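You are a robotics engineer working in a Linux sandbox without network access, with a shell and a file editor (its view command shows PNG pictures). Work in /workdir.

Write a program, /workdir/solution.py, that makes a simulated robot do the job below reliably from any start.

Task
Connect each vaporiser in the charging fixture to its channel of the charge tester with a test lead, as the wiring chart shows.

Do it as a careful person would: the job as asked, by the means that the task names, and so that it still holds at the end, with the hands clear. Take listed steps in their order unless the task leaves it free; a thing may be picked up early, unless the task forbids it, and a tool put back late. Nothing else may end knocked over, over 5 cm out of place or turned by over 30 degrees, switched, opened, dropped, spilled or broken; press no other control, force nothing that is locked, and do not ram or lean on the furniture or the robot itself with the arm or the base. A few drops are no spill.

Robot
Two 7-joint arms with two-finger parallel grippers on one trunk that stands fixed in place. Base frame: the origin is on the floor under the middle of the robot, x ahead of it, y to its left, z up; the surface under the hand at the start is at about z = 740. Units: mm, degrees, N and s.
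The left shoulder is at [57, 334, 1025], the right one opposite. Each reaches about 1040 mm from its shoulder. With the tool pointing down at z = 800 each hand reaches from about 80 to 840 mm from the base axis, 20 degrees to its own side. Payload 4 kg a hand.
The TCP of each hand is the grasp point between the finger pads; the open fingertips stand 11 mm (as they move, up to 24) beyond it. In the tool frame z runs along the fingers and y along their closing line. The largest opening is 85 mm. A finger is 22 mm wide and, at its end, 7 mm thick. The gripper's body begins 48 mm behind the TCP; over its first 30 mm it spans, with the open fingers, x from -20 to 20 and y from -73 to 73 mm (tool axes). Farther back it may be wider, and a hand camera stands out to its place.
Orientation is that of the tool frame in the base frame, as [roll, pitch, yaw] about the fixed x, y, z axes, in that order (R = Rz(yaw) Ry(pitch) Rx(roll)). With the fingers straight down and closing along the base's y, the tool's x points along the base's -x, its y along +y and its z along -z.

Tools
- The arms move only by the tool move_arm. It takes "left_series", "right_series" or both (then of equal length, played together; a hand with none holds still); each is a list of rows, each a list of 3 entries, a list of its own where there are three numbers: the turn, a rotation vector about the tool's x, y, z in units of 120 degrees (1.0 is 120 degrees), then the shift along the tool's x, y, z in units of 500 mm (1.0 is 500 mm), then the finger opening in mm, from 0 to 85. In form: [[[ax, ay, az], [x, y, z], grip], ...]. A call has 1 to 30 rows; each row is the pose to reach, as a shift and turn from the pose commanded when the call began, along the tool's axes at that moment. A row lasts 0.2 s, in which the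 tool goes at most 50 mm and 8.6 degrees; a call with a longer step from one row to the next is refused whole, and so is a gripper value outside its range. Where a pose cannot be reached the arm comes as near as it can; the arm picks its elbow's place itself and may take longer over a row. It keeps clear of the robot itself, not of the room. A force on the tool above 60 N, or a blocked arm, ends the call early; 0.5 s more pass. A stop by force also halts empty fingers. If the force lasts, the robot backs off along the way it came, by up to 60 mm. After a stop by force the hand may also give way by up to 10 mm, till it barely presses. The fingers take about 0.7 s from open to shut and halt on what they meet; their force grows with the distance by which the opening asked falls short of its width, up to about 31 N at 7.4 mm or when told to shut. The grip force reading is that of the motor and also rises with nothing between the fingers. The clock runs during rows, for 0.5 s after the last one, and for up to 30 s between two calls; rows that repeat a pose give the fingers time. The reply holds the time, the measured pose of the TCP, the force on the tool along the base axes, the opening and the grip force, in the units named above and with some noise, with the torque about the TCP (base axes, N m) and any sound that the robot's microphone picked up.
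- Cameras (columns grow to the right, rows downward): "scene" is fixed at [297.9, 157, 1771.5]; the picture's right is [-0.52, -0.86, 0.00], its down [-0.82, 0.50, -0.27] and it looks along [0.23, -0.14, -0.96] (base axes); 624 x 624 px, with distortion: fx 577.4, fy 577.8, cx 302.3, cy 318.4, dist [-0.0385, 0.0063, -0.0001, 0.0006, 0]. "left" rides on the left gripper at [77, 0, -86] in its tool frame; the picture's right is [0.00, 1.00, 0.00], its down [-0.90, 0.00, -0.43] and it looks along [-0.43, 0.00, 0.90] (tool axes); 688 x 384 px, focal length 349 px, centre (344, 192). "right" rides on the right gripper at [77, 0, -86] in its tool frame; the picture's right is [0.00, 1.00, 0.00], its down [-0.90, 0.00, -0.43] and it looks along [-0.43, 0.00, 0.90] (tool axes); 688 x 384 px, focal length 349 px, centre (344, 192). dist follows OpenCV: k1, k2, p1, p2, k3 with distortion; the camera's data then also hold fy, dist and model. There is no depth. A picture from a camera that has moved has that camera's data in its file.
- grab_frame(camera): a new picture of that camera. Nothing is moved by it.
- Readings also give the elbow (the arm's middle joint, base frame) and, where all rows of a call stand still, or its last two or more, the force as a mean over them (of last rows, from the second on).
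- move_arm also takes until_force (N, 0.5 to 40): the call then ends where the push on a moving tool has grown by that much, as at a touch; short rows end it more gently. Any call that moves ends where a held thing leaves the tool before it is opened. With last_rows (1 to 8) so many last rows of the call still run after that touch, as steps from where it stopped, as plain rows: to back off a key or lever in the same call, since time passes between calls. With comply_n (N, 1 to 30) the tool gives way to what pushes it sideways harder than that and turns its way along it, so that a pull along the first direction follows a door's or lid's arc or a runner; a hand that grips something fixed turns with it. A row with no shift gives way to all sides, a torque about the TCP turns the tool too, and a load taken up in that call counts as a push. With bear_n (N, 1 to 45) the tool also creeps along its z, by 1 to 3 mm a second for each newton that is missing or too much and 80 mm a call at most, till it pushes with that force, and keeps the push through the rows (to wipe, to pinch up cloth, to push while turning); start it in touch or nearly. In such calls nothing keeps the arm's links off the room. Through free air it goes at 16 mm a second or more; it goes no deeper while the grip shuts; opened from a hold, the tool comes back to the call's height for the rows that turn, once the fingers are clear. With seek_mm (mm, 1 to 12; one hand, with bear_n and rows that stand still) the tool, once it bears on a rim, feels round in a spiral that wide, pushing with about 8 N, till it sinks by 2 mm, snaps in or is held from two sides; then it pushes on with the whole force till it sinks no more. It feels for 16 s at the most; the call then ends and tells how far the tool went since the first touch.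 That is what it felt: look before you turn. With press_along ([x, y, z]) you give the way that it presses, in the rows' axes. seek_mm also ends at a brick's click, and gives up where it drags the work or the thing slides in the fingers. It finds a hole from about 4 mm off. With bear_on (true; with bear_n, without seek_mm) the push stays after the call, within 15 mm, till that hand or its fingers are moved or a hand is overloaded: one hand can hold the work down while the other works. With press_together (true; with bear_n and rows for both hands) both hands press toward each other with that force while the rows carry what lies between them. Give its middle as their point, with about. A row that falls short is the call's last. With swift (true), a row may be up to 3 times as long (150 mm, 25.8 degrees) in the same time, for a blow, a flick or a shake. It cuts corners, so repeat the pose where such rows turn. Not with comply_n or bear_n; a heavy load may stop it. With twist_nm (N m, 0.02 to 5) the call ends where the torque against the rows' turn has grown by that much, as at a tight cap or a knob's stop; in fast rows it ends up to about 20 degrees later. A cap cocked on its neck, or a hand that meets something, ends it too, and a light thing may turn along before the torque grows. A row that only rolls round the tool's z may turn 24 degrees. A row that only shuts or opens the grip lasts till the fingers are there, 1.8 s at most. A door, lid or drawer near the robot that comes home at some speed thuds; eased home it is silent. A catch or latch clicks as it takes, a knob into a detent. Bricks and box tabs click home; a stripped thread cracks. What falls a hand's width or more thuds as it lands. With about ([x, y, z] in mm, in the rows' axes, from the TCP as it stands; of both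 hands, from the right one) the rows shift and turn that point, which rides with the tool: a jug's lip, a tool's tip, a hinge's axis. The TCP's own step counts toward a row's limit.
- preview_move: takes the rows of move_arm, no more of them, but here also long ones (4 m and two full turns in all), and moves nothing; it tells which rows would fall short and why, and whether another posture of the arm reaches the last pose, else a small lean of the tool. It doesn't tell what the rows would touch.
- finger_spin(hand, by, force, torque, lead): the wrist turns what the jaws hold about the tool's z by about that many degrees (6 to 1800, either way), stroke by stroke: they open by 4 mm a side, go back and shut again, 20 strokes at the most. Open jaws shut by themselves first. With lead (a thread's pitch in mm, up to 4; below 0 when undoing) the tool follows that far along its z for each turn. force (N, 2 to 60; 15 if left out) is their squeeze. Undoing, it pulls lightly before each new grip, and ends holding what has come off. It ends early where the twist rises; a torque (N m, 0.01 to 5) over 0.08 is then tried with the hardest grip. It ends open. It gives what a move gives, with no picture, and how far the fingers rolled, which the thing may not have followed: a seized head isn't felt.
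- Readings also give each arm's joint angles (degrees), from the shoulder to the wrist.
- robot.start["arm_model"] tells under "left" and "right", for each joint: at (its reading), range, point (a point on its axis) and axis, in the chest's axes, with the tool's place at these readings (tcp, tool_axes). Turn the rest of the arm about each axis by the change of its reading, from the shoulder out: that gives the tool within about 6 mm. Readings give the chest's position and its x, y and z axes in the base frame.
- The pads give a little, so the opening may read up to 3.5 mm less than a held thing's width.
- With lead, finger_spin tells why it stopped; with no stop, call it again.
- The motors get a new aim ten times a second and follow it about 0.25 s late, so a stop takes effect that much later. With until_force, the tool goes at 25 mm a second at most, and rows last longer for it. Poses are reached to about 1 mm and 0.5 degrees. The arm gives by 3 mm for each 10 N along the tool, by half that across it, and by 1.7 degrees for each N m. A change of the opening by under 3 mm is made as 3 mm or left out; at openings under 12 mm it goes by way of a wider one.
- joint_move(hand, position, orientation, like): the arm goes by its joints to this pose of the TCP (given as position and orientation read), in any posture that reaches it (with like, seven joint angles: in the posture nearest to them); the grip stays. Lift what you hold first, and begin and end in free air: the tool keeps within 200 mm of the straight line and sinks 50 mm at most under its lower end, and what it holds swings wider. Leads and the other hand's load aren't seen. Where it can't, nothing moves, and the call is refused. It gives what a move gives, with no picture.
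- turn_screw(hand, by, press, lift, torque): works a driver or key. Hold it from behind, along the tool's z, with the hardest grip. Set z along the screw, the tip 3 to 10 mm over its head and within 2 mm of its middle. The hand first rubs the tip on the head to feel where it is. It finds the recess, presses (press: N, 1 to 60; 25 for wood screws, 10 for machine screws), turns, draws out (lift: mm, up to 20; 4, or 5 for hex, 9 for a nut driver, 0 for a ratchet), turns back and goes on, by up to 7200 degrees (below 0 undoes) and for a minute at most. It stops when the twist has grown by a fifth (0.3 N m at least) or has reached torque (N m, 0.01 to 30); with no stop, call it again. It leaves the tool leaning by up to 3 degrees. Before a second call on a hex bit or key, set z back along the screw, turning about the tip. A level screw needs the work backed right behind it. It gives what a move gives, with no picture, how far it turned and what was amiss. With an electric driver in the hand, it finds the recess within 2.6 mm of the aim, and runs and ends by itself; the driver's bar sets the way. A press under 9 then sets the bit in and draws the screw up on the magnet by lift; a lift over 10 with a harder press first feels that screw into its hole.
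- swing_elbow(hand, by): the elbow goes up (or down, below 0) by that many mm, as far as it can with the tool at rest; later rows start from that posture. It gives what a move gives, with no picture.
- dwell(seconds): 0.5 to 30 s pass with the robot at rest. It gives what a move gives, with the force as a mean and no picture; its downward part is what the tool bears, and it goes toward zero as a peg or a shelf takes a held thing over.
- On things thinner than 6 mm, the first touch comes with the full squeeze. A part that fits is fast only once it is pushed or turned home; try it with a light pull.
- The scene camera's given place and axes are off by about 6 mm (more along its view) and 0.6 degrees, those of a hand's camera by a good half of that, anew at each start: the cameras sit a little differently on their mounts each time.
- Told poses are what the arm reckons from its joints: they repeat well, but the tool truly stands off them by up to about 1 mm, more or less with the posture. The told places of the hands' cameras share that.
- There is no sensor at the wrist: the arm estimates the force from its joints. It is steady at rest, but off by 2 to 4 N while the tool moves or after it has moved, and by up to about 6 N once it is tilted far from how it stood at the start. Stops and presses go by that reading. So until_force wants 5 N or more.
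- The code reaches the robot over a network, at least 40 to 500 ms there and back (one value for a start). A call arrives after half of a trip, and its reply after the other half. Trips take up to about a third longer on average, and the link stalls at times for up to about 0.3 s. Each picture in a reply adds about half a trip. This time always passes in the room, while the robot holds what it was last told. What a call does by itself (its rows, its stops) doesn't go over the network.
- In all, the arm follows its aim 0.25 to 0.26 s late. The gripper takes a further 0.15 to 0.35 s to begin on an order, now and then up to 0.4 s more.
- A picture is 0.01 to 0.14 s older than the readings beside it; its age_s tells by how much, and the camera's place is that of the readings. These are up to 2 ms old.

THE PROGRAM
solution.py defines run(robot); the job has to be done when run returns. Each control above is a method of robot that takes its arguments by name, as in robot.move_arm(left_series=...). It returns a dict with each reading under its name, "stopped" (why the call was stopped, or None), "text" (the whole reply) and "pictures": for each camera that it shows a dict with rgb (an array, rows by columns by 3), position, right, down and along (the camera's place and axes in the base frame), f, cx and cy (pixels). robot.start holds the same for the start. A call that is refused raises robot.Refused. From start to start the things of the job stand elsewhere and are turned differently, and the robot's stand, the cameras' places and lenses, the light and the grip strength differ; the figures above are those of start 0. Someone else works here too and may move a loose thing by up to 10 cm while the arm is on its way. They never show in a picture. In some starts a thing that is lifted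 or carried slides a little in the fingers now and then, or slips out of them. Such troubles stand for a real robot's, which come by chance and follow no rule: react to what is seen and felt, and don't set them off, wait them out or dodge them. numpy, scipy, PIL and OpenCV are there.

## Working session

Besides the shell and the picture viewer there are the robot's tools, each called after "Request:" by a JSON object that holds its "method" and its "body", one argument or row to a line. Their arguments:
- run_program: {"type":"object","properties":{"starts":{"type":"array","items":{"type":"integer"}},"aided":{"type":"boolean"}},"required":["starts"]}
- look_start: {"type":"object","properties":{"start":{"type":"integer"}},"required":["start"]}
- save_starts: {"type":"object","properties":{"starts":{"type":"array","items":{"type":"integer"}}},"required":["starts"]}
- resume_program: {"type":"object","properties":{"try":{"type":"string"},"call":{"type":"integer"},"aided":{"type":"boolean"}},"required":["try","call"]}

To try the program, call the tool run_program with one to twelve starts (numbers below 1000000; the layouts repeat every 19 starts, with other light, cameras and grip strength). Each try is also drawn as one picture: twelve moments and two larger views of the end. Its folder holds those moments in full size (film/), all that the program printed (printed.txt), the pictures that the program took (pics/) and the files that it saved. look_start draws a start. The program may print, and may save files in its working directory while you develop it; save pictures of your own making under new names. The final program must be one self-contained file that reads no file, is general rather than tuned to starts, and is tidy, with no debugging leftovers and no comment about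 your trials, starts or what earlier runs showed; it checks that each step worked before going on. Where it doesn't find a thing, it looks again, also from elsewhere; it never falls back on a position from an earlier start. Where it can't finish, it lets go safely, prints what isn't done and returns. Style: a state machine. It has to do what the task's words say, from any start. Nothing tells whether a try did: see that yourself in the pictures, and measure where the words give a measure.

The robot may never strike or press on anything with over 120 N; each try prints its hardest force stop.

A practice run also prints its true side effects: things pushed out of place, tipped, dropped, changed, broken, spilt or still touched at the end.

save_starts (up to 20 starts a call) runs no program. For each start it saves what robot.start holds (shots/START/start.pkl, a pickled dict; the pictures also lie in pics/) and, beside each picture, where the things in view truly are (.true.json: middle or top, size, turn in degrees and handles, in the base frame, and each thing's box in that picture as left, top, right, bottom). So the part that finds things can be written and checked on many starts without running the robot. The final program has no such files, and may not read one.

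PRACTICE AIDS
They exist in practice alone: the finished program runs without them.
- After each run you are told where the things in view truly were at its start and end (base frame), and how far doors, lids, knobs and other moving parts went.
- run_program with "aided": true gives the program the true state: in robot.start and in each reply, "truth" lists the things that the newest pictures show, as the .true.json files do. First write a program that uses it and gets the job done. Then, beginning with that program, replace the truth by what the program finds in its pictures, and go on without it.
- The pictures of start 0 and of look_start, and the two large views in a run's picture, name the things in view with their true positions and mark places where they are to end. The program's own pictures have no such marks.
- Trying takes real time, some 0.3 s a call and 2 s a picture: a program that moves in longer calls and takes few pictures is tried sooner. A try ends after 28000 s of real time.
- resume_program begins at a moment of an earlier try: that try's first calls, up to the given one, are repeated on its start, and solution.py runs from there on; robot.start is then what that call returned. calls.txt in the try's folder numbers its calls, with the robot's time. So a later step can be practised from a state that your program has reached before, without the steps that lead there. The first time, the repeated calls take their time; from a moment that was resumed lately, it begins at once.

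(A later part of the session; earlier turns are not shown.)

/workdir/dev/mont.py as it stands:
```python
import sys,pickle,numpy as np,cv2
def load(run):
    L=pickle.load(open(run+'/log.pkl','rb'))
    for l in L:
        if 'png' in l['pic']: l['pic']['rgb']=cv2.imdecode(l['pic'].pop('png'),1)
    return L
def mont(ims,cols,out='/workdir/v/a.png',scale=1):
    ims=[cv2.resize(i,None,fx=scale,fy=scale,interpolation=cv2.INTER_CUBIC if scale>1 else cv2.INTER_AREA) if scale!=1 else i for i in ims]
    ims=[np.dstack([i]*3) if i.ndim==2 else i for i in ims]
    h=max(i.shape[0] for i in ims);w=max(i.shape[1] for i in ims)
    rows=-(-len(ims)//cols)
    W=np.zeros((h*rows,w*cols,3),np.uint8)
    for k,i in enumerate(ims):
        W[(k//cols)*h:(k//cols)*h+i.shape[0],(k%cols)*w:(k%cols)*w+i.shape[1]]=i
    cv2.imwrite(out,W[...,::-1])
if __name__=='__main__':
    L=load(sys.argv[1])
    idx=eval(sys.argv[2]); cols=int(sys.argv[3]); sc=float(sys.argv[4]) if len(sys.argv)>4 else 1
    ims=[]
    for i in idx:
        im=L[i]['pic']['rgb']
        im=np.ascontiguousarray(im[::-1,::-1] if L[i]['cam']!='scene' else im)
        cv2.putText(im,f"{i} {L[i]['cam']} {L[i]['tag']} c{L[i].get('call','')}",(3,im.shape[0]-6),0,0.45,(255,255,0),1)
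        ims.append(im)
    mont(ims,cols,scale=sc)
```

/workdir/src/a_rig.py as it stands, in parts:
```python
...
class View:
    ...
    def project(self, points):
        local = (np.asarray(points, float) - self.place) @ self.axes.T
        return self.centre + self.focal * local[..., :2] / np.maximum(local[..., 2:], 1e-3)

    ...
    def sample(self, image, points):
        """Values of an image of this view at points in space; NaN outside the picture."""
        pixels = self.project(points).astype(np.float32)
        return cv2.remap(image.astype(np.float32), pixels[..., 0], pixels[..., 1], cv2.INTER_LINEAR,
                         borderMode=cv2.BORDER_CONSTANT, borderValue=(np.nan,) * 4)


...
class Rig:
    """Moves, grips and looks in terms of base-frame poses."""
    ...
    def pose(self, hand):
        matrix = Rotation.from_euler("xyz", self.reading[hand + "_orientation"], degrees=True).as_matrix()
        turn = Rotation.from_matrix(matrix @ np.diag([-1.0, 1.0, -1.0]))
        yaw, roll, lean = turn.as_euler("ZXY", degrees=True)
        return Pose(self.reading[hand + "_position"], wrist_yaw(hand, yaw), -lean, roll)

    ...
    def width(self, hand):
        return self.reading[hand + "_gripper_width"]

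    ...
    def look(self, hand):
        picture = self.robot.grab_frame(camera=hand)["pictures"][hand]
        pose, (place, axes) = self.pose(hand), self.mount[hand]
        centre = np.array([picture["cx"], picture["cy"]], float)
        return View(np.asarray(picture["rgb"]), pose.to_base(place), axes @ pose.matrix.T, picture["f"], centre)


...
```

```bash
cd /workdir; cat > dev/data.py <<'E'
import sys,glob,numpy as np,cv2,importlib.util
sys.path.insert(0,'/workdir/dev')
from mont import load,mont
np.set_printoptions(suppress=True,linewidth=200,precision=2)
def core():
    src=''.join(open(f).read() for f in sorted(glob.glob('/workdir/src/*.py')))
    open('/workdir/dev/core.py','w').write(src)
    import core as c
    return c
S=core()
BENCH={0:(607,0),1:(507,0),2:(557,-100),3:(657,-50),4:(607,-50),5:(507,-100),6:(607,100),7:(657,50),8:(607,100),9:(557,-50),10:(507,-50),11:(657,50),12:(607,-50),13:(607,-50),14:(657,0),15:(507,50),16:(657,0),17:(557,50),18:(657,-50)}
RUNS={int(r.split('start')[1]):r for r in sorted(glob.glob('/workdir/runs/009_*')+glob.glob('/workdir/runs/010_*')+glob.glob('/workdir/runs/011_*'))}
class Fake:
    def __init__(s,l): s.start=l['state']; s.l=l
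    def grab_frame(s,camera): return {'pictures':{camera:s.l['pic']}}
def view(l,mount=None):
    rig=S.Rig(Fake(l))
    if mount is not None: rig.mount[l['cam']]=mount
    v=rig.look(l['cam']); v.pose=rig.pose(l['cam']); v.width=rig.width(l['cam']); v.hand=l['cam']
    return v
def up(im): return np.ascontiguousarray(im[::-1,::-1])
E
cat > /tmp/t.py <<'E'
from data import *
ims=[]
for s in range(19):
    L=load(RUNS[s]); F,y0=BENCH[s]
    ys=np.arange(y0+400,y0-440,-1.3); xs=np.arange(F+30,F-335,-1.3)
    P=np.stack(np.broadcast_arrays(xs[:,None],ys[None,:],743.),-1)
    best=np.full(P.shape[:2],1e9); out=np.zeros(P.shape,np.float32)
    for l in L:
        if l['tag']!='survey': continue
        v=view(l); px=v.project(P); im=v.sample(v.rgb,P)
        c=np.abs(px[...,1]-130); c[np.isnan(im[...,0])]=1e9
        m=c<best; best[m]=c[m]; out[m]=im[m]
    o=out.astype(np.uint8); cv2.putText(o,str(s),(5,25),0,0.9,(255,255,0),2); ims.append(o)
mont(ims[:10]+ims[10:],3,'/workdir/v/a.png')
E
cd dev && python3 /tmp/t.py 2>&1 | tail -3 || true; PYTHONPATH=/workdir/dev python3 /tmp/t.py
```

```text
  File "/tmp/t.py", line 1, in <module>
    from data import *
ModuleNotFoundError: No module named 'data'Traceback (most recent call last):
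  File "/tmp/t.py", line 1, in <module>
    from data import *
  File "/workdir/dev/data.py", line 1, in <module>
    import sys,glob,numpy as np,cv2,importlib.util
ModuleNotFoundError: No module named 'cv2'
```

View /workdir/v/a.png

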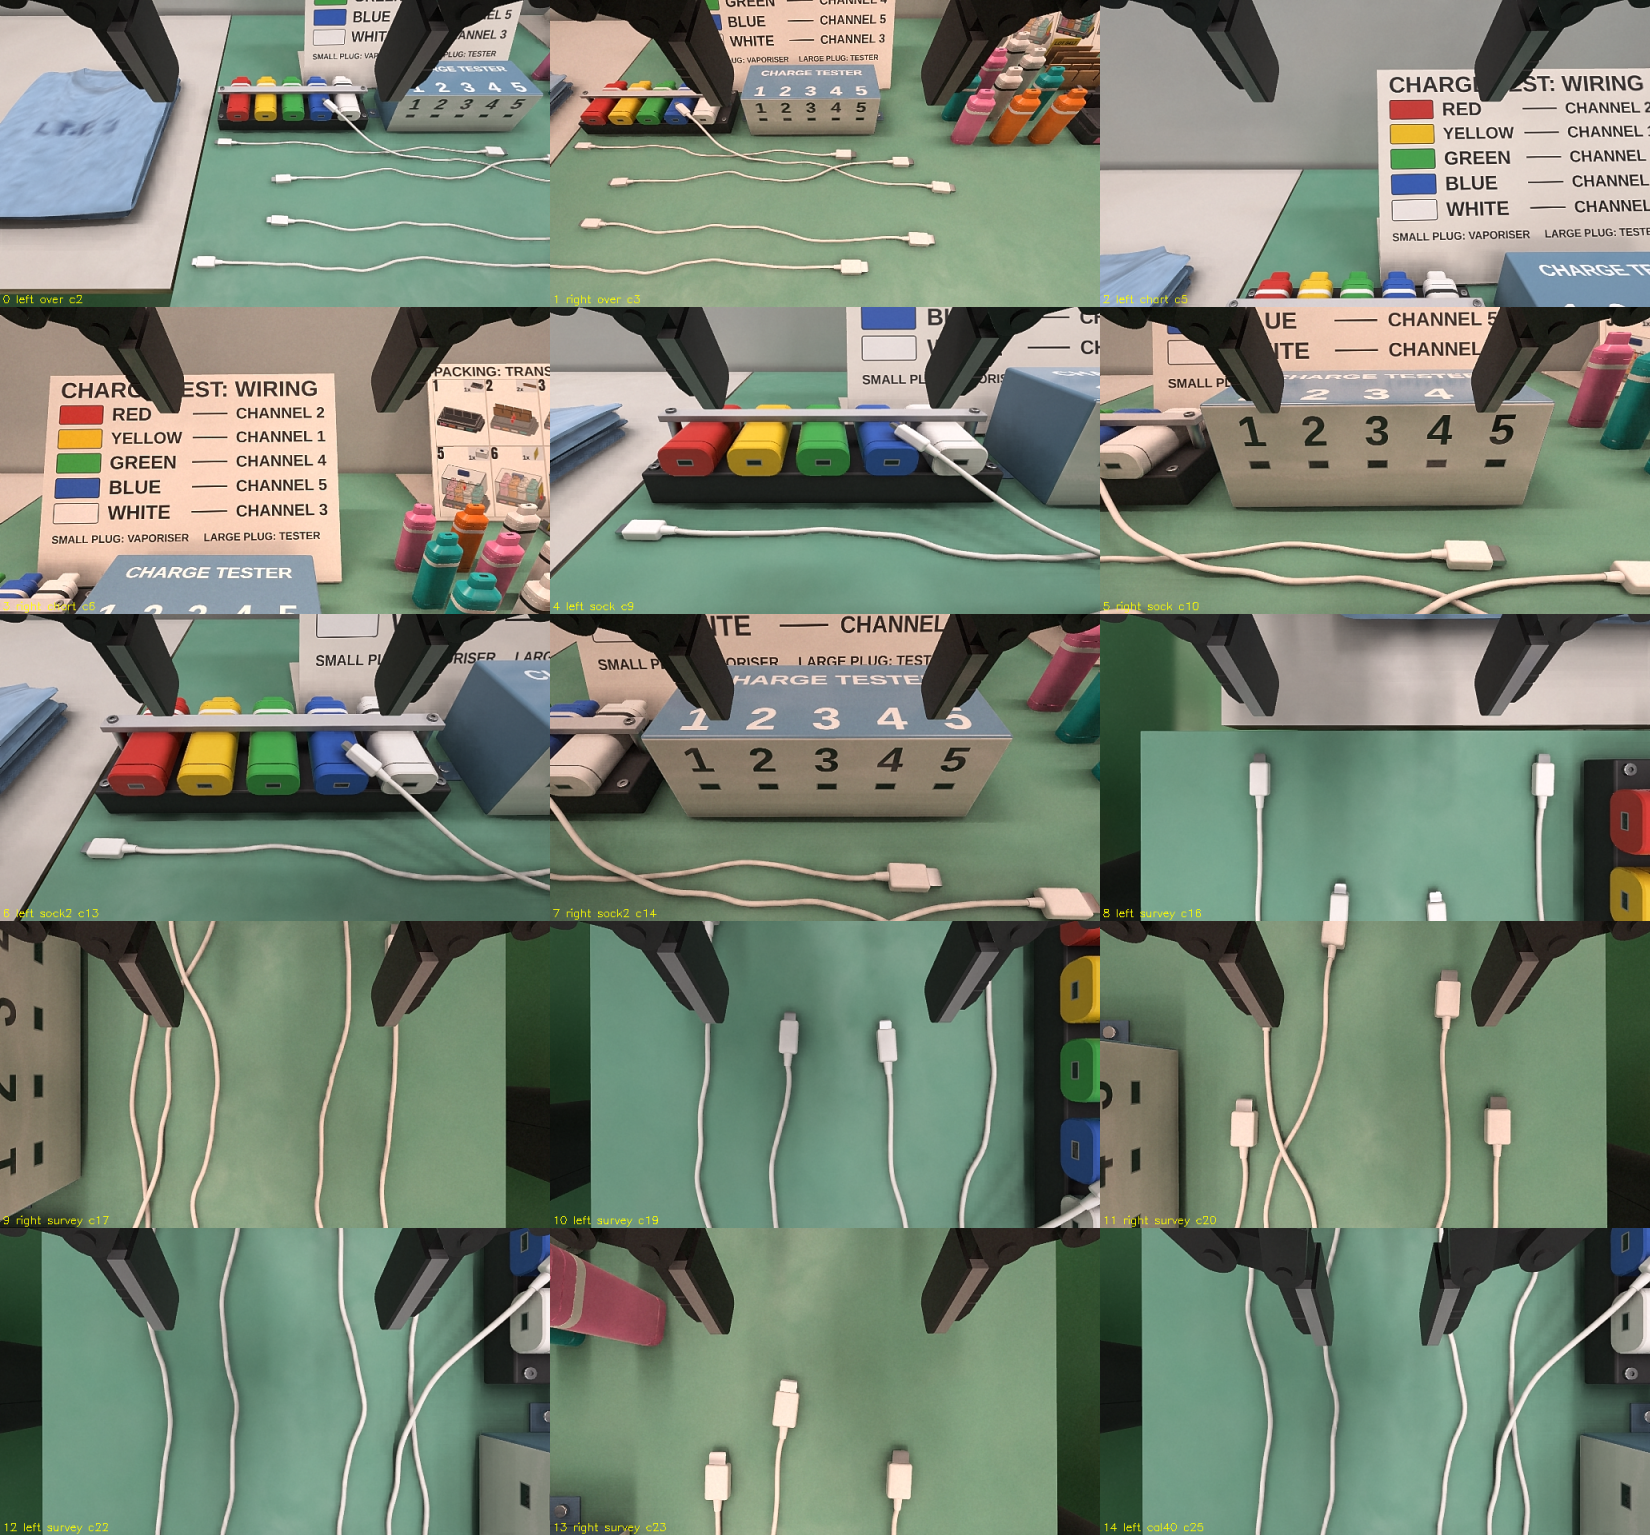

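```bash
cd /workdir; echo $PYTHONPATH; cat > py <<'E'
#!/bin/bash
PYTHONPATH=/workdir/dev:$PYTHONPATH exec python3 "$@"
E
chmod +x py; ./py /tmp/t.py
```

```text
(no output)
```

View /workdir/v/a.png

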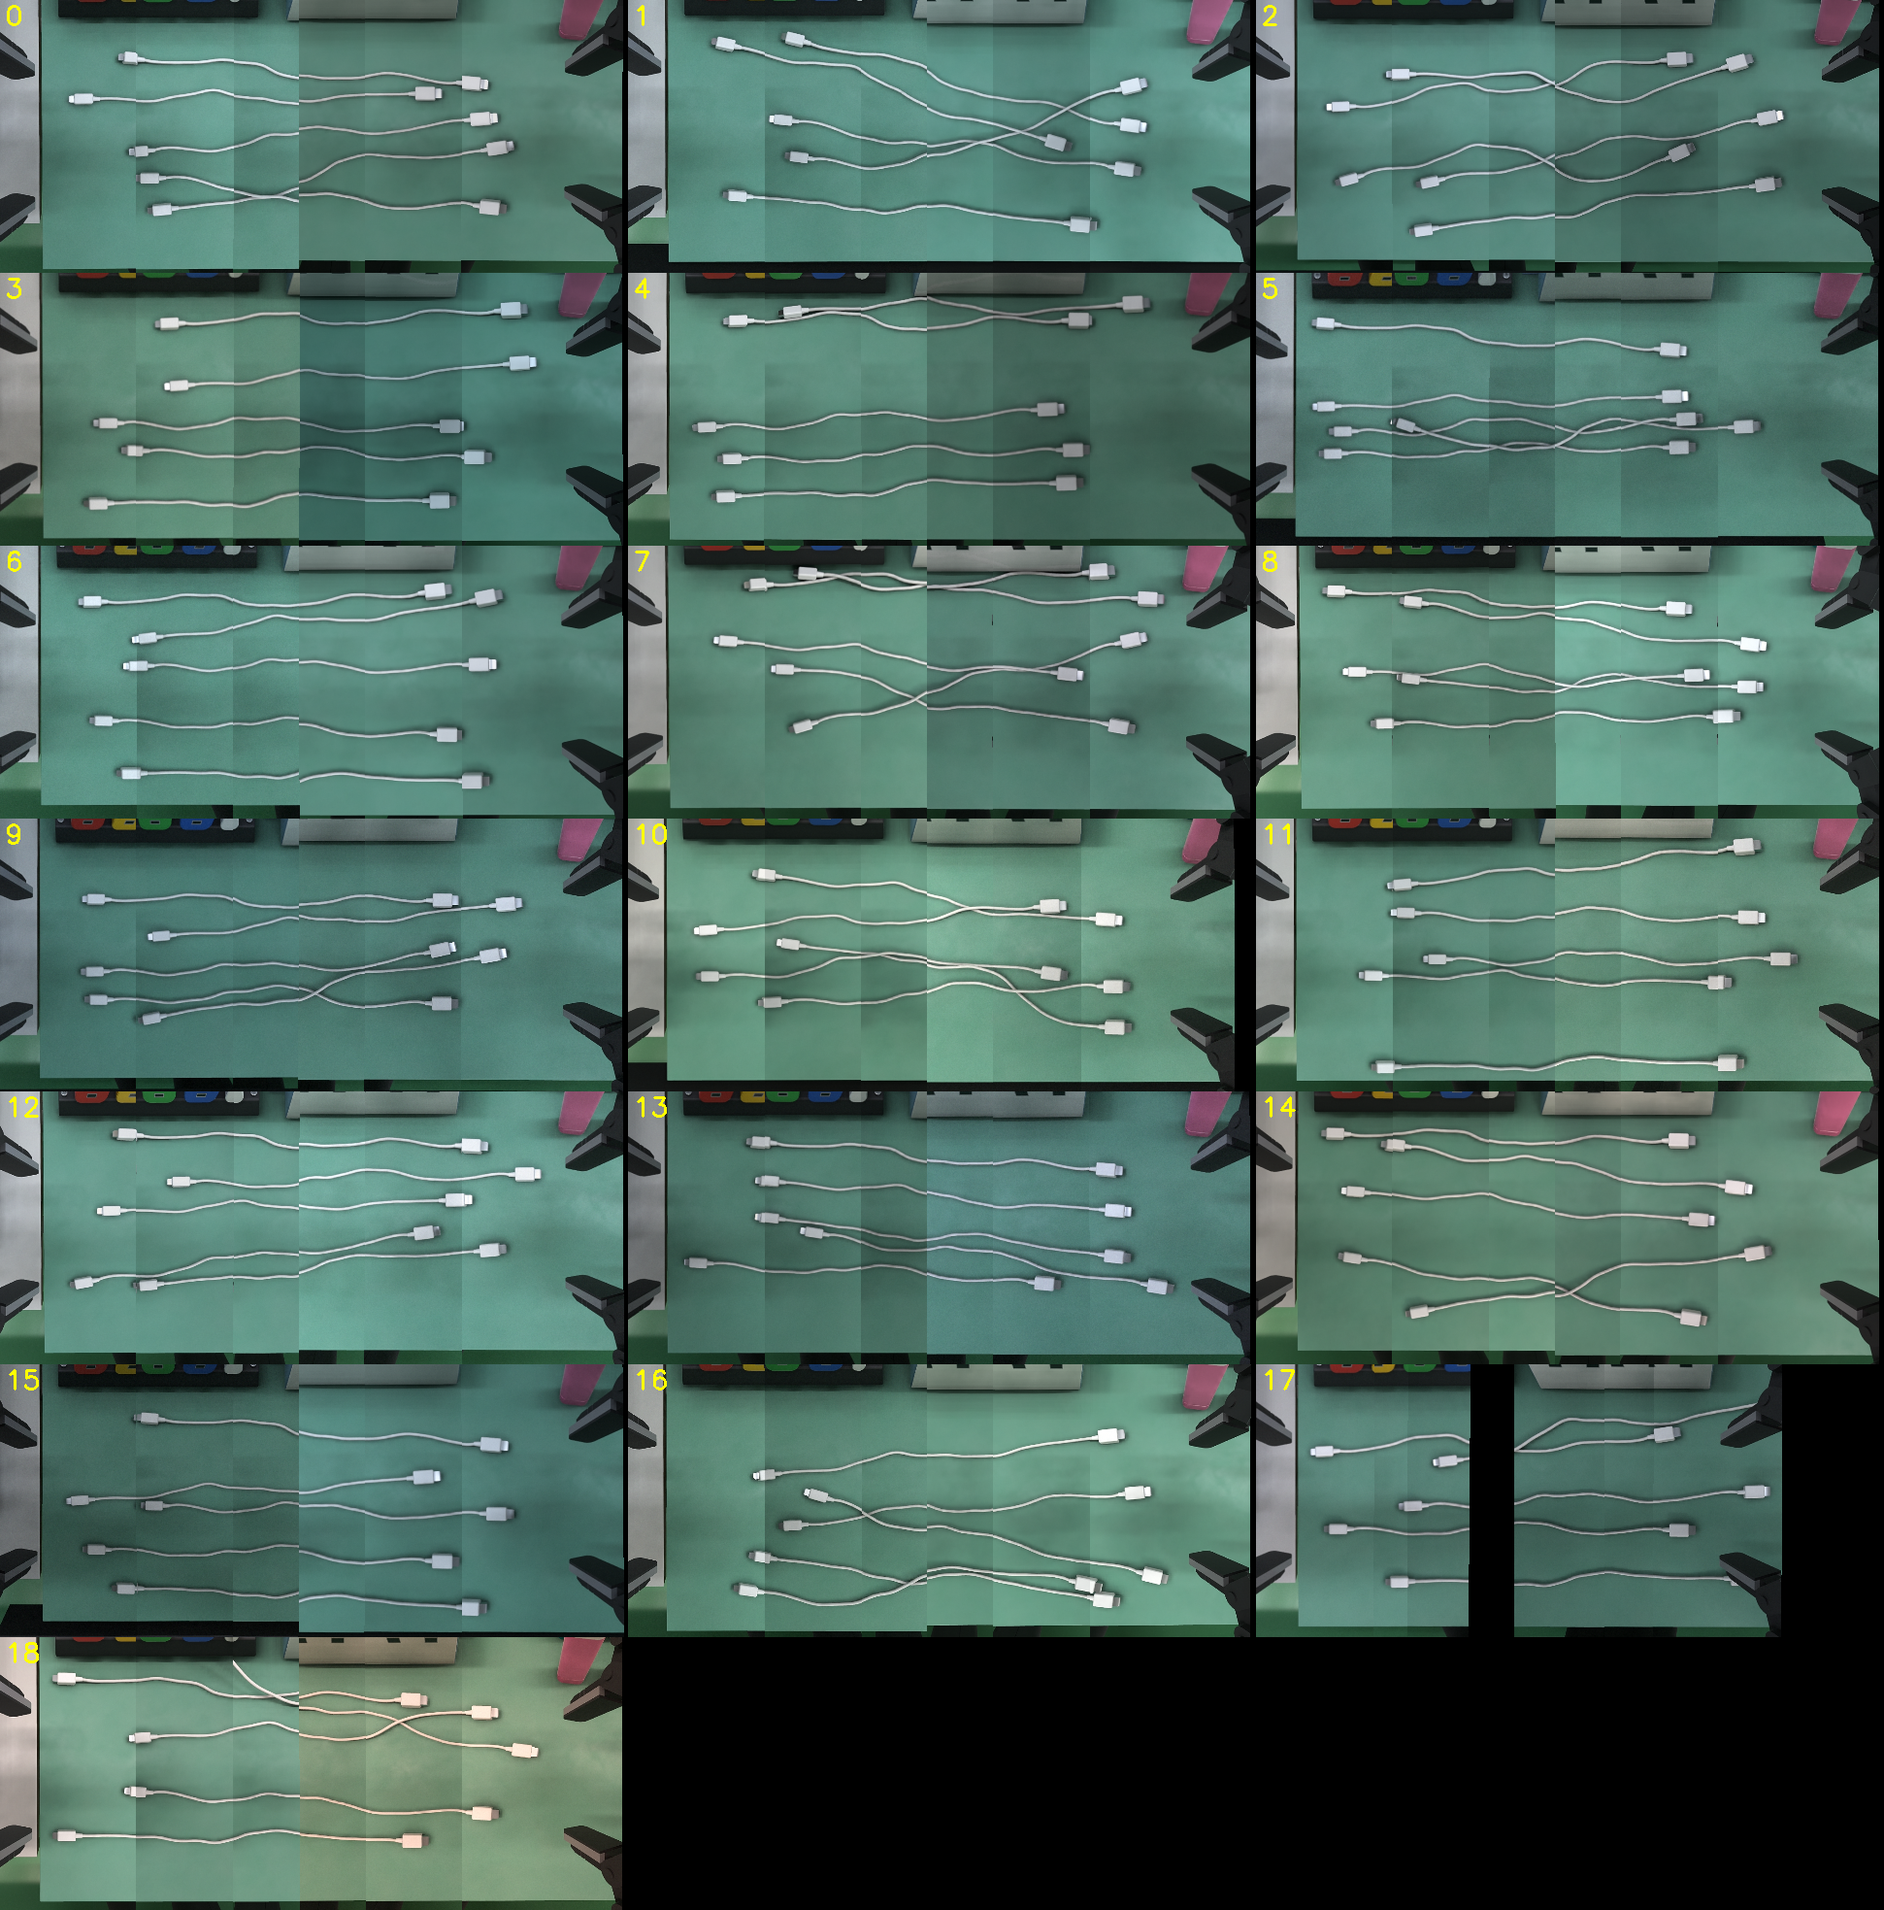

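```bash
cd /workdir; cat > /tmp/t.py <<'E'
from data import *
L=load(RUNS[17])
for l in L[:14]:
    h=l['cam']; print(l['tag'],h,l['state'][h+'_position'],l['state'][h+'_orientation'],l['state'][h+'_joint angles'])
print(L[12]['state']['text'])
for s in range(19):
    L=load(RUNS[s]); F,y0=BENCH[s]
    e=[]
    for l,yy in zip(L[8:14],(320,-60,190,-190,60,-320)):
        v=view(l); e.append(np.round(np.linalg.norm(v.place-[F-150,y0+yy,950]),1))
    print(s,np.array(e),[t[:90] for l in L[8:14:2] for t in l['state']['text'].split('\n') if not t.startswith(('left','right','chest','clock'))])
E
./py /tmp/t.py
```

```text
over left [402.2, 169.8, 1056.0] [-179.8, 20.5, -179.9] [113.6, 30.7, 116.7, 112.0, -31.4, 63.6, -169.0]
over right [402.0, -169.8, 1056.1] [-179.9, 20.6, -180.0] [0.0, -1.4, -33.0, 109.6, 12.8, 54.9, 141.0]
chart left [522.1, 200.3, 1044.6] [179.6, 50.3, 179.6] [107.4, 24.3, 101.7, 129.3, -69.4, 12.3, -132.1]
chart right [523.0, -79.4, 1044.3] [180.0, 50.4, -179.9] [38.4, 12.8, -11.4, 115.5, 74.2, 39.5, 75.4]
sock left [500.0, 237.4, 852.7] [-179.9, 34.6, -179.8] [23.4, 25.2, 5.6, 136.3, -30.7, -16.6, -167.2]
sock right [499.0, -45.2, 852.7] [-180.0, 34.6, -180.0] [39.5, 33.5, -10.6, 116.2, 81.9, 30.6, 59.4]
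sock2 left [529.2, 238.3, 873.7] [179.8, 19.7, 179.9] [43.1, 28.2, 39.8, 116.7, -35.5, 24.9, -159.4]
sock2 right [529.0, -45.3, 874.3] [179.9, 19.5, 180.0] [15.2, 38.5, -35.2, 98.1, 51.3, 45.1, 102.3]
survey left [406.6, 401.8, 838.9] [-179.9, -25.5, -90.1] [16.4, 64.2, 85.5, 115.1, -65.9, 101.0, -175.1]
survey right [406.1, -41.8, 838.9] [180.0, -25.7, 90.0] [-4.2, 38.0, -40.1, 116.8, 1.7, 20.1, 61.6]
survey left [405.7, 322.1, 838.6] [179.8, -25.7, -90.0] [28.9, 76.9, 100.3, 121.4, -71.3, 117.3, -175.4]
survey right [406.7, -128.7, 839.4] [-179.9, -25.2, 89.9] [-20.6, 37.4, -45.0, 121.2, 3.4, 23.0, 70.7]
survey left [403.6, 312.2, 838.3] [-179.4, -26.0, -90.4] [30.3, 76.6, 100.4, 122.9, -71.6, 117.2, -175.4]
survey right [407.4, -172.3, 838.7] [-179.8, -25.5, 89.8] [-29.5, 38.2, -47.3, 122.2, 4.6, 25.2, 75.9]
clock: 21.9
left_position: [403.6, 312.2, 838.3]
left_orientation: [-179.4, -26.0, -90.4]
left_wrist_force: [-1.0, 0.7, 0.0]
left_torque: [-0.21, -0.02, 0.2]
left_gripper_width: 85.0
left_grasp_force: 0.0
left_joint angles: [30.3, 76.6, 100.4, 122.9, -71.6, 117.2, -175.4]
left_elbow: [420.9, 134.0, 1116.1]
left hand out of reach, approached as far as the arm can: row 1 (row 1: joint 6, 7 at its end (1 is at the shoulder); short by 35.0 mm and 0.0 degrees)
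right_position: [407.4, -172.3, 838.7]
right_orientation: [-179.8, -25.5, 89.8]
right_wrist_force: [-0.8, -0.4, 1.6]
right_torque: [0.03, 0.08, 0.14]
right_gripper_width: 85.0
right_grasp_force: 0.1
right_joint angles: [-29.5, 38.2, -47.3, 122.2, 4.6, 25.2, 75.9]
right_elbow: [279.9, -463.0, 1357.9]
left joints allow a turn about the tool's z of: [360.0, 0.0]
right joints allow a turn about the tool's z of: [320.0, -160.0]
chest position: [-0.2, 0.1, 1024.8]
chest axes: [[1.0, 0.0, 0.0], [0.0, 1.0, 0.0], [0.0, 0.0, 1.0]]
0 [0.6 0.4 1.3 0.8 0.3 0.9] []
1 [0.5 1.1 0.7 1.1 1.5 1. ] []
2 [0.5 0.9 0.9 0.4 0.7 0.6] []
3 [1.2 0.9 1.  1.2 0.5 0.8] []
4 [1.3 1.3 1.4 1.  0.7 0.5] []
5 [1.3 1.1 1.1 1.6 0.3 2.7] []
6 [1.5 0.4 1.4 0.5 0.5 0.7] []
7 [0.7 0.6 1.  0.7 0.4 0.8] []
8 [0.8 0.6 1.  0.7 1.  0.7] []
9 [0.6 1.7 0.3 1.1 0.3 1.4] []
10 [ 1.   0.6  1.2  1.   1.7 23.4] []
11 [0.7 1.3 0.6 0.5 0.9 0.7] []
12 [1.4 0.1 1.4 0.8 0.6 0.8] []
13 [0.5 0.3 0.4 0.4 0.7 2.1] []
14 [1.1 0.6 0.9 0.6 2.  1.2] []
15 [0.9 0.8 1.1 1.1 0.2 0.7] []
16 [0.8 1.  1.2 0.4 0.5 0.7] []
17 [  0.8   0.9  50.2  44.2 170.9 130. ] []
18 [0.8 2.  0.5 0.8 0.7 0.8] []
```

```bash
cd /workdir; cat > /tmp/t.py <<'E'
from data import *
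import pickle
d=pickle.load(open('shots/0/start.pkl','rb'))
for h in('left','right'):
    m=d['arm_model'][h]
    for k,v in m.items():
        if k=='joints':
            for j in v: print(j)
        else: print(k,v)
for s in range(0,38,1):
    d=pickle.load(open(f'shots/{s}/start.pkl','rb')); print(s,d['left_joint angles'],d['right_joint angles'])
    if s==21: break
for s in (0,1,5,10,15):
    L=load(RUNS[s]); print(s)
    for l in L[0:14:2]:
        if l['tag'] in('over','sock','survey'): print('  ',l['tag'],l['state']['left_joint angles'],l['state']['right_joint angles'])
print(load(RUNS[10])[13]['state']['text'][-700:])
E
./py /tmp/t.py
```

```text
at [-38.57, 26.82, -85.73, 89.51, 26.71, 88.42, 132.56]
range [[-175.0, 175.0], [-126.0, 126.0], [-175.0, 175.0], [2.0, 145.0], [-175.0, 175.0], [-117.0, 117.0], [-175.0, 175.0]]
point [[60.0, 330.0, -128.4], [56.7, 334.2, 0.0], [126.9, 398.4, 187.8], [196.9, 453.6, 378.4], [333.9, 296.4, 375.8], [405.4, 218.3, 373.1], [405.4, 217.9, 205.6]]
axis [[0.0, 0.0, -1.0], [-0.6235, 0.7818, 0.0], [0.3527, 0.2813, 0.8924], [0.6494, 0.6131, -0.4499], [0.6768, -0.7358, -0.0259], [0.736, 0.677, -0.0007], [0.0007, -0.0017, -1.0]]
slides [False, False, False, False, False, False, False]
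tcp [405.5, 217.7, 63.6]
tool_axes [[-1.0, -0.0008, -0.0007], [-0.0008, 1.0, -0.0017], [0.0007, -0.0017, -1.0]]
at [7.31, 18.92, -29.02, 79.68, 8.95, 83.73, 143.86]
range [[-175.0, 175.0], [-126.0, 126.0], [-175.0, 175.0], [2.0, 145.0], [-175.0, 175.0], [-117.0, 117.0], [-175.0, 175.0]]
point [[60.0, -330.0, -128.4], [60.7, -335.3, 0.0], [129.2, -333.0, 199.0], [193.2, -319.1, 399.0], [357.2, -192.2, 377.2], [442.3, -130.1, 365.6], [441.9, -129.7, 198.2]]
axis [[0.0, 0.0, 1.0], [-0.1272, 0.9919, 0.0], [-0.3217, -0.0413, -0.9459], [-0.5665, 0.8089, 0.1574], [-0.8041, -0.5844, 0.1095], [-0.5876, 0.8091, 0.0028], [0.0019, -0.002, 1.0]]
slides [False, False, False, False, False, False, False]
tcp [441.6, -129.4, 56.1]
tool_axes [[-1.0, 0.0027, 0.0019], [0.0027, 1.0, 0.002], [-0.0019, 0.002, -1.0]]
0 [-38.6, 26.8, -85.7, 89.5, 26.7, 88.4, 132.6] [7.3, 18.9, -29.0, 79.7, 8.9, 83.7, 143.9]
1 [2.3, 11.4, -23.8, 85.3, 4.6, 84.3, 153.9] [-11.3, 29.9, -46.8, 79.9, 21.7, 79.4, 144.3]
2 [-2.1, 19.3, -41.9, 76.4, 12.7, 88.9, 141.8] [122.0, -39.9, 77.8, 93.4, 39.1, 95.1, 136.3]
3 [-9.5, 24.9, -35.5, 85.1, 14.7, 74.6, 152.6] [-25.6, 31.4, -61.0, 87.4, 27.9, 77.6, 142.1]
4 [-8.3, 29.1, -43.6, 76.7, 19.8, 81.7, 145.5] [-1.9, 16.4, -36.8, 78.2, 9.7, 88.6, 146.0]
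5 [23.8, 22.9, -15.3, 67.2, 5.9, 90.7, 142.1] [-42.5, 32.7, -81.2, 86.5, 32.3, 88.1, 141.8]
6 [-54.3, 36.8, -99.8, 83.8, 37.0, 100.8, 140.1] [36.2, 18.0, -8.8, 89.0, 2.8, 73.2, 134.6]
7 [-13.7, 19.2, -32.4, 85.9, 10.2, 77.8, 160.5] [4.7, 19.3, -32.8, 80.1, 10.3, 83.6, 142.8]
8 [-57.1, 34.8, -95.7, 89.3, 34.8, 93.8, 142.8] [44.4, 16.4, 1.8, 79.8, -0.5, 83.8, 137.5]
9 [-5.2, 12.5, -32.9, 87.9, 6.9, 81.7, 151.8] [-32.0, 20.9, -74.0, 83.2, 20.1, 90.7, 139.3]
10 [9.0, 18.2, -25.5, 82.6, 7.8, 80.9, 145.4] [-17.4, 28.1, -52.4, 78.2, 21.9, 84.2, 146.1]
11 [-34.4, 22.1, -61.0, 80.4, 19.2, 88.6, 154.9] [-5.0, 32.8, -44.7, 76.0, 22.8, 80.3, 141.1]
12 [-6.2, 27.9, -37.9, 79.7, 17.0, 78.1, 148.1] [-40.7, 34.8, -85.3, 82.0, 34.8, 93.8, 139.1]
13 [-18.8, 25.7, -47.1, 85.8, 19.0, 76.8, 150.2] [-14.4, 16.8, -49.0, 86.9, 12.8, 81.9, 144.8]
14 [-1.5, 14.0, -31.2, 86.5, 7.3, 81.5, 149.9] [-12.9, 15.6, -47.5, 79.8, 11.3, 89.5, 146.3]
15 [-39.4, 26.1, -87.8, 84.8, 26.1, 93.5, 133.6] [5.2, 19.6, -33.0, 79.0, 10.6, 84.4, 142.4]
16 [0.8, 10.3, -23.0, 90.3, 4.1, 80.2, 155.8] [-7.2, 18.3, -45.1, 81.0, 12.9, 85.8, 142.7]
17 [42.0, 24.3, 69.2, 95.0, -23.3, 77.1, -149.0] [8.4, 23.9, -33.6, 82.1, 13.2, 78.0, 137.6]
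18 [-12.7, 23.4, -38.7, 82.3, 14.6, 79.4, 153.7] [-11.3, 30.7, -47.3, 81.0, 22.6, 78.0, 143.4]
19 [-7.1, 16.8, -22.4, 82.3, 6.3, 82.2, 164.6] [-24.1, 31.4, -60.3, 85.9, 27.5, 78.7, 142.0]
20 [-34.7, 39.8, -77.5, 79.9, 38.7, 89.9, 140.6] [6.0, 19.5, -32.5, 76.8, 10.4, 86.5, 142.5]
21 [-9.3, 31.5, -48.2, 76.8, 23.2, 81.7, 142.1] [-33.8, 20.2, -74.5, 83.9, 19.4, 90.4, 140.5]
0
   over [-49.8, 13.7, -96.8, 108.9, 32.4, 61.4, 121.4] [3.7, -1.5, -29.1, 109.7, 12.4, 54.8, 141.5]
   sock [-3.1, 35.9, -37.8, 123.8, 105.2, 35.0, 60.4] [35.7, 33.2, -1.5, 115.6, 84.3, 20.9, 64.8]
   survey [-53.5, 46.5, -50.7, 107.4, 13.4, 45.7, 91.9] [-10.4, 39.5, -37.0, 110.7, -3.1, 27.8, 74.7]
   survey [-36.7, 43.3, -49.5, 113.2, 10.8, 34.2, 78.0] [-32.2, 40.1, -41.5, 113.3, -0.6, 33.7, 88.4]
   survey [-15.1, 42.4, -44.6, 110.8, 9.1, 27.5, 63.7] [-48.7, 42.4, -40.9, 107.8, 1.8, 44.4, 103.0]
1
   over [6.0, -1.6, -27.1, 109.9, 12.7, 54.7, 140.9] [-20.8, -1.3, -52.9, 109.1, 11.9, 54.7, 142.2]
   sock [7.2, 28.6, -33.9, 139.5, 113.9, 37.0, 37.5] [14.0, 37.3, -46.6, 128.3, 96.3, 51.3, 46.3]
   survey [-62.0, 37.4, -48.0, 124.7, 4.5, 37.2, 104.6] [-20.5, 39.6, -56.3, 128.4, 32.3, 17.1, 34.6]
   survey [-40.5, 34.3, -48.5, 131.2, -0.9, 23.6, 88.5] [-49.7, 45.1, -66.5, 130.9, 34.2, 27.9, 52.1]
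   survey [-12.2, 33.4, -42.5, 128.1, -5.5, 15.6, 71.9] [-73.5, 53.6, -72.6, 124.2, 36.2, 45.3, 70.7]
5
   over [18.8, -1.8, -14.6, 110.2, 12.9, 54.7, 140.6] [-50.7, 12.6, -96.5, 109.1, 31.2, 60.4, 122.9]
   sock [49.3, 28.2, 1.1, 128.4, 92.5, 24.6, 44.4] [-140.8, -24.0, -164.0, 140.3, 150.9, 16.8, 3.7]
   survey [-41.0, 31.5, -40.4, 130.3, -11.9, 27.7, 105.3] [-144.5, -33.2, -127.5, 131.4, 115.2, -58.3, -25.2]
   survey [-15.1, 31.4, -38.9, 130.2, -17.6, 16.6, 88.6] [-165.0, -39.1, -120.5, 127.0, 123.7, -69.1, -7.0]
   survey [13.5, 32.9, -28.7, 120.6, -19.9, 15.1, 72.6] [-175.4, -70.3, -88.5, 113.8, 116.8, -107.3, 19.2]
10
   over [7.1, -1.4, -25.8, 109.7, 12.4, 54.9, 141.3] [-27.7, -1.9, -58.9, 109.5, 11.2, 54.0, 143.3]
   sock [26.2, 27.5, -19.9, 134.2, 104.0, 32.4, 40.2] [-106.8, -33.4, -129.5, 134.5, 41.3, -10.0, 103.1]
   survey [-53.3, 34.5, -45.6, 128.5, -2.4, 31.4, 103.9] [-147.6, -28.2, -145.1, 131.2, -64.9, 46.8, 144.3]
   survey [-28.1, 32.8, -44.3, 131.1, -8.3, 19.7, 87.2] [-167.3, -30.5, -138.5, 129.9, -54.1, 55.7, 160.4]
   survey [0.0, 33.1, -36.7, 125.1, -12.0, 14.4, 71.5] [-175.5, -39.8, -123.1, 121.9, -51.5, 70.6, 175.4]
15
   over [-49.2, 14.1, -96.8, 109.0, 33.1, 61.7, 120.7] [0.0, -1.5, -32.8, 109.6, 12.4, 54.9, 141.6]
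   sock [-152.6, -22.4, -167.2, 144.0, 165.8, 19.4, -2.3] [33.8, 33.6, -26.0, 121.8, 87.1, 40.8, 49.9]
   survey [-175.3, -45.6, -115.7, 119.4, 126.4, -77.6, 1.2] [-5.1, 36.1, -45.4, 125.1, 14.3, 13.9, 45.2]
   survey [-152.7, -40.4, -114.8, 130.0, 118.2, -70.6, -10.0] [-35.4, 38.5, -56.3, 130.8, 18.5, 20.4, 60.4]
   survey [-129.1, -39.0, -117.0, 130.2, 108.8, -65.3, -29.1] [-62.4, 43.7, -62.5, 127.7, 22.7, 34.3, 77.6]
.0, 1380.1]
right_position: [358.3, -379.2, 840.4]
right_orientation: [-179.8, -25.4, 89.9]
right_wrist_force: [-1.1, 0.3, 0.4]
right_torque: [-0.03, -0.07, -0.12]
right_gripper_width: 85.3
right_grasp_force: 0.0
right_joint angles: [-175.5, -39.8, -123.1, 121.9, -51.5, 70.6, 175.4]
right_elbow: [332.1, -293.2, 1343.8]
right hand out of reach, approached as far as the arm can: row 3 (row 3: joint 1, 7 at its end (1 is at the shoulder); short by 23.0 mm and 0.0 degrees)
left joints allow a turn about the tool's z of: [190.0, -300.0]
right joints allow a turn about the tool's z of: [360.0, 0.0]
chest position: [-0.1, -0.1, 1024.7]
chest axes: [[1.0, 0.0, 0.0], [0.0, 1.0, 0.0], [0.0, 0.0, 1.0]]
```

```bash
cd /workdir; cat > /tmp/t.py <<'E'
from data import *
ims=[]
for s,k in ((0,0),(13,1)):
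    L=load(RUNS[s])
    for i in (12,14,18,20):
        l=L[i+k]; v=view(l); print(l['tag'],v.width)
        im=up(v.rgb)[:190,(150 if i==12 else 230):(150 if i==12 else 230)+230].copy()
        im=(255*(im/255.)**0.7).astype(np.uint8)
        ims.append(im)
mont(ims,4,scale=2)
E
./py /tmp/t.py
```

```text
survey 85.1
cal40 39.5
cal13 12.9
cal0 0.0
survey 85.1
cal40 40.3
cal13 12.5
cal0 0.0
```

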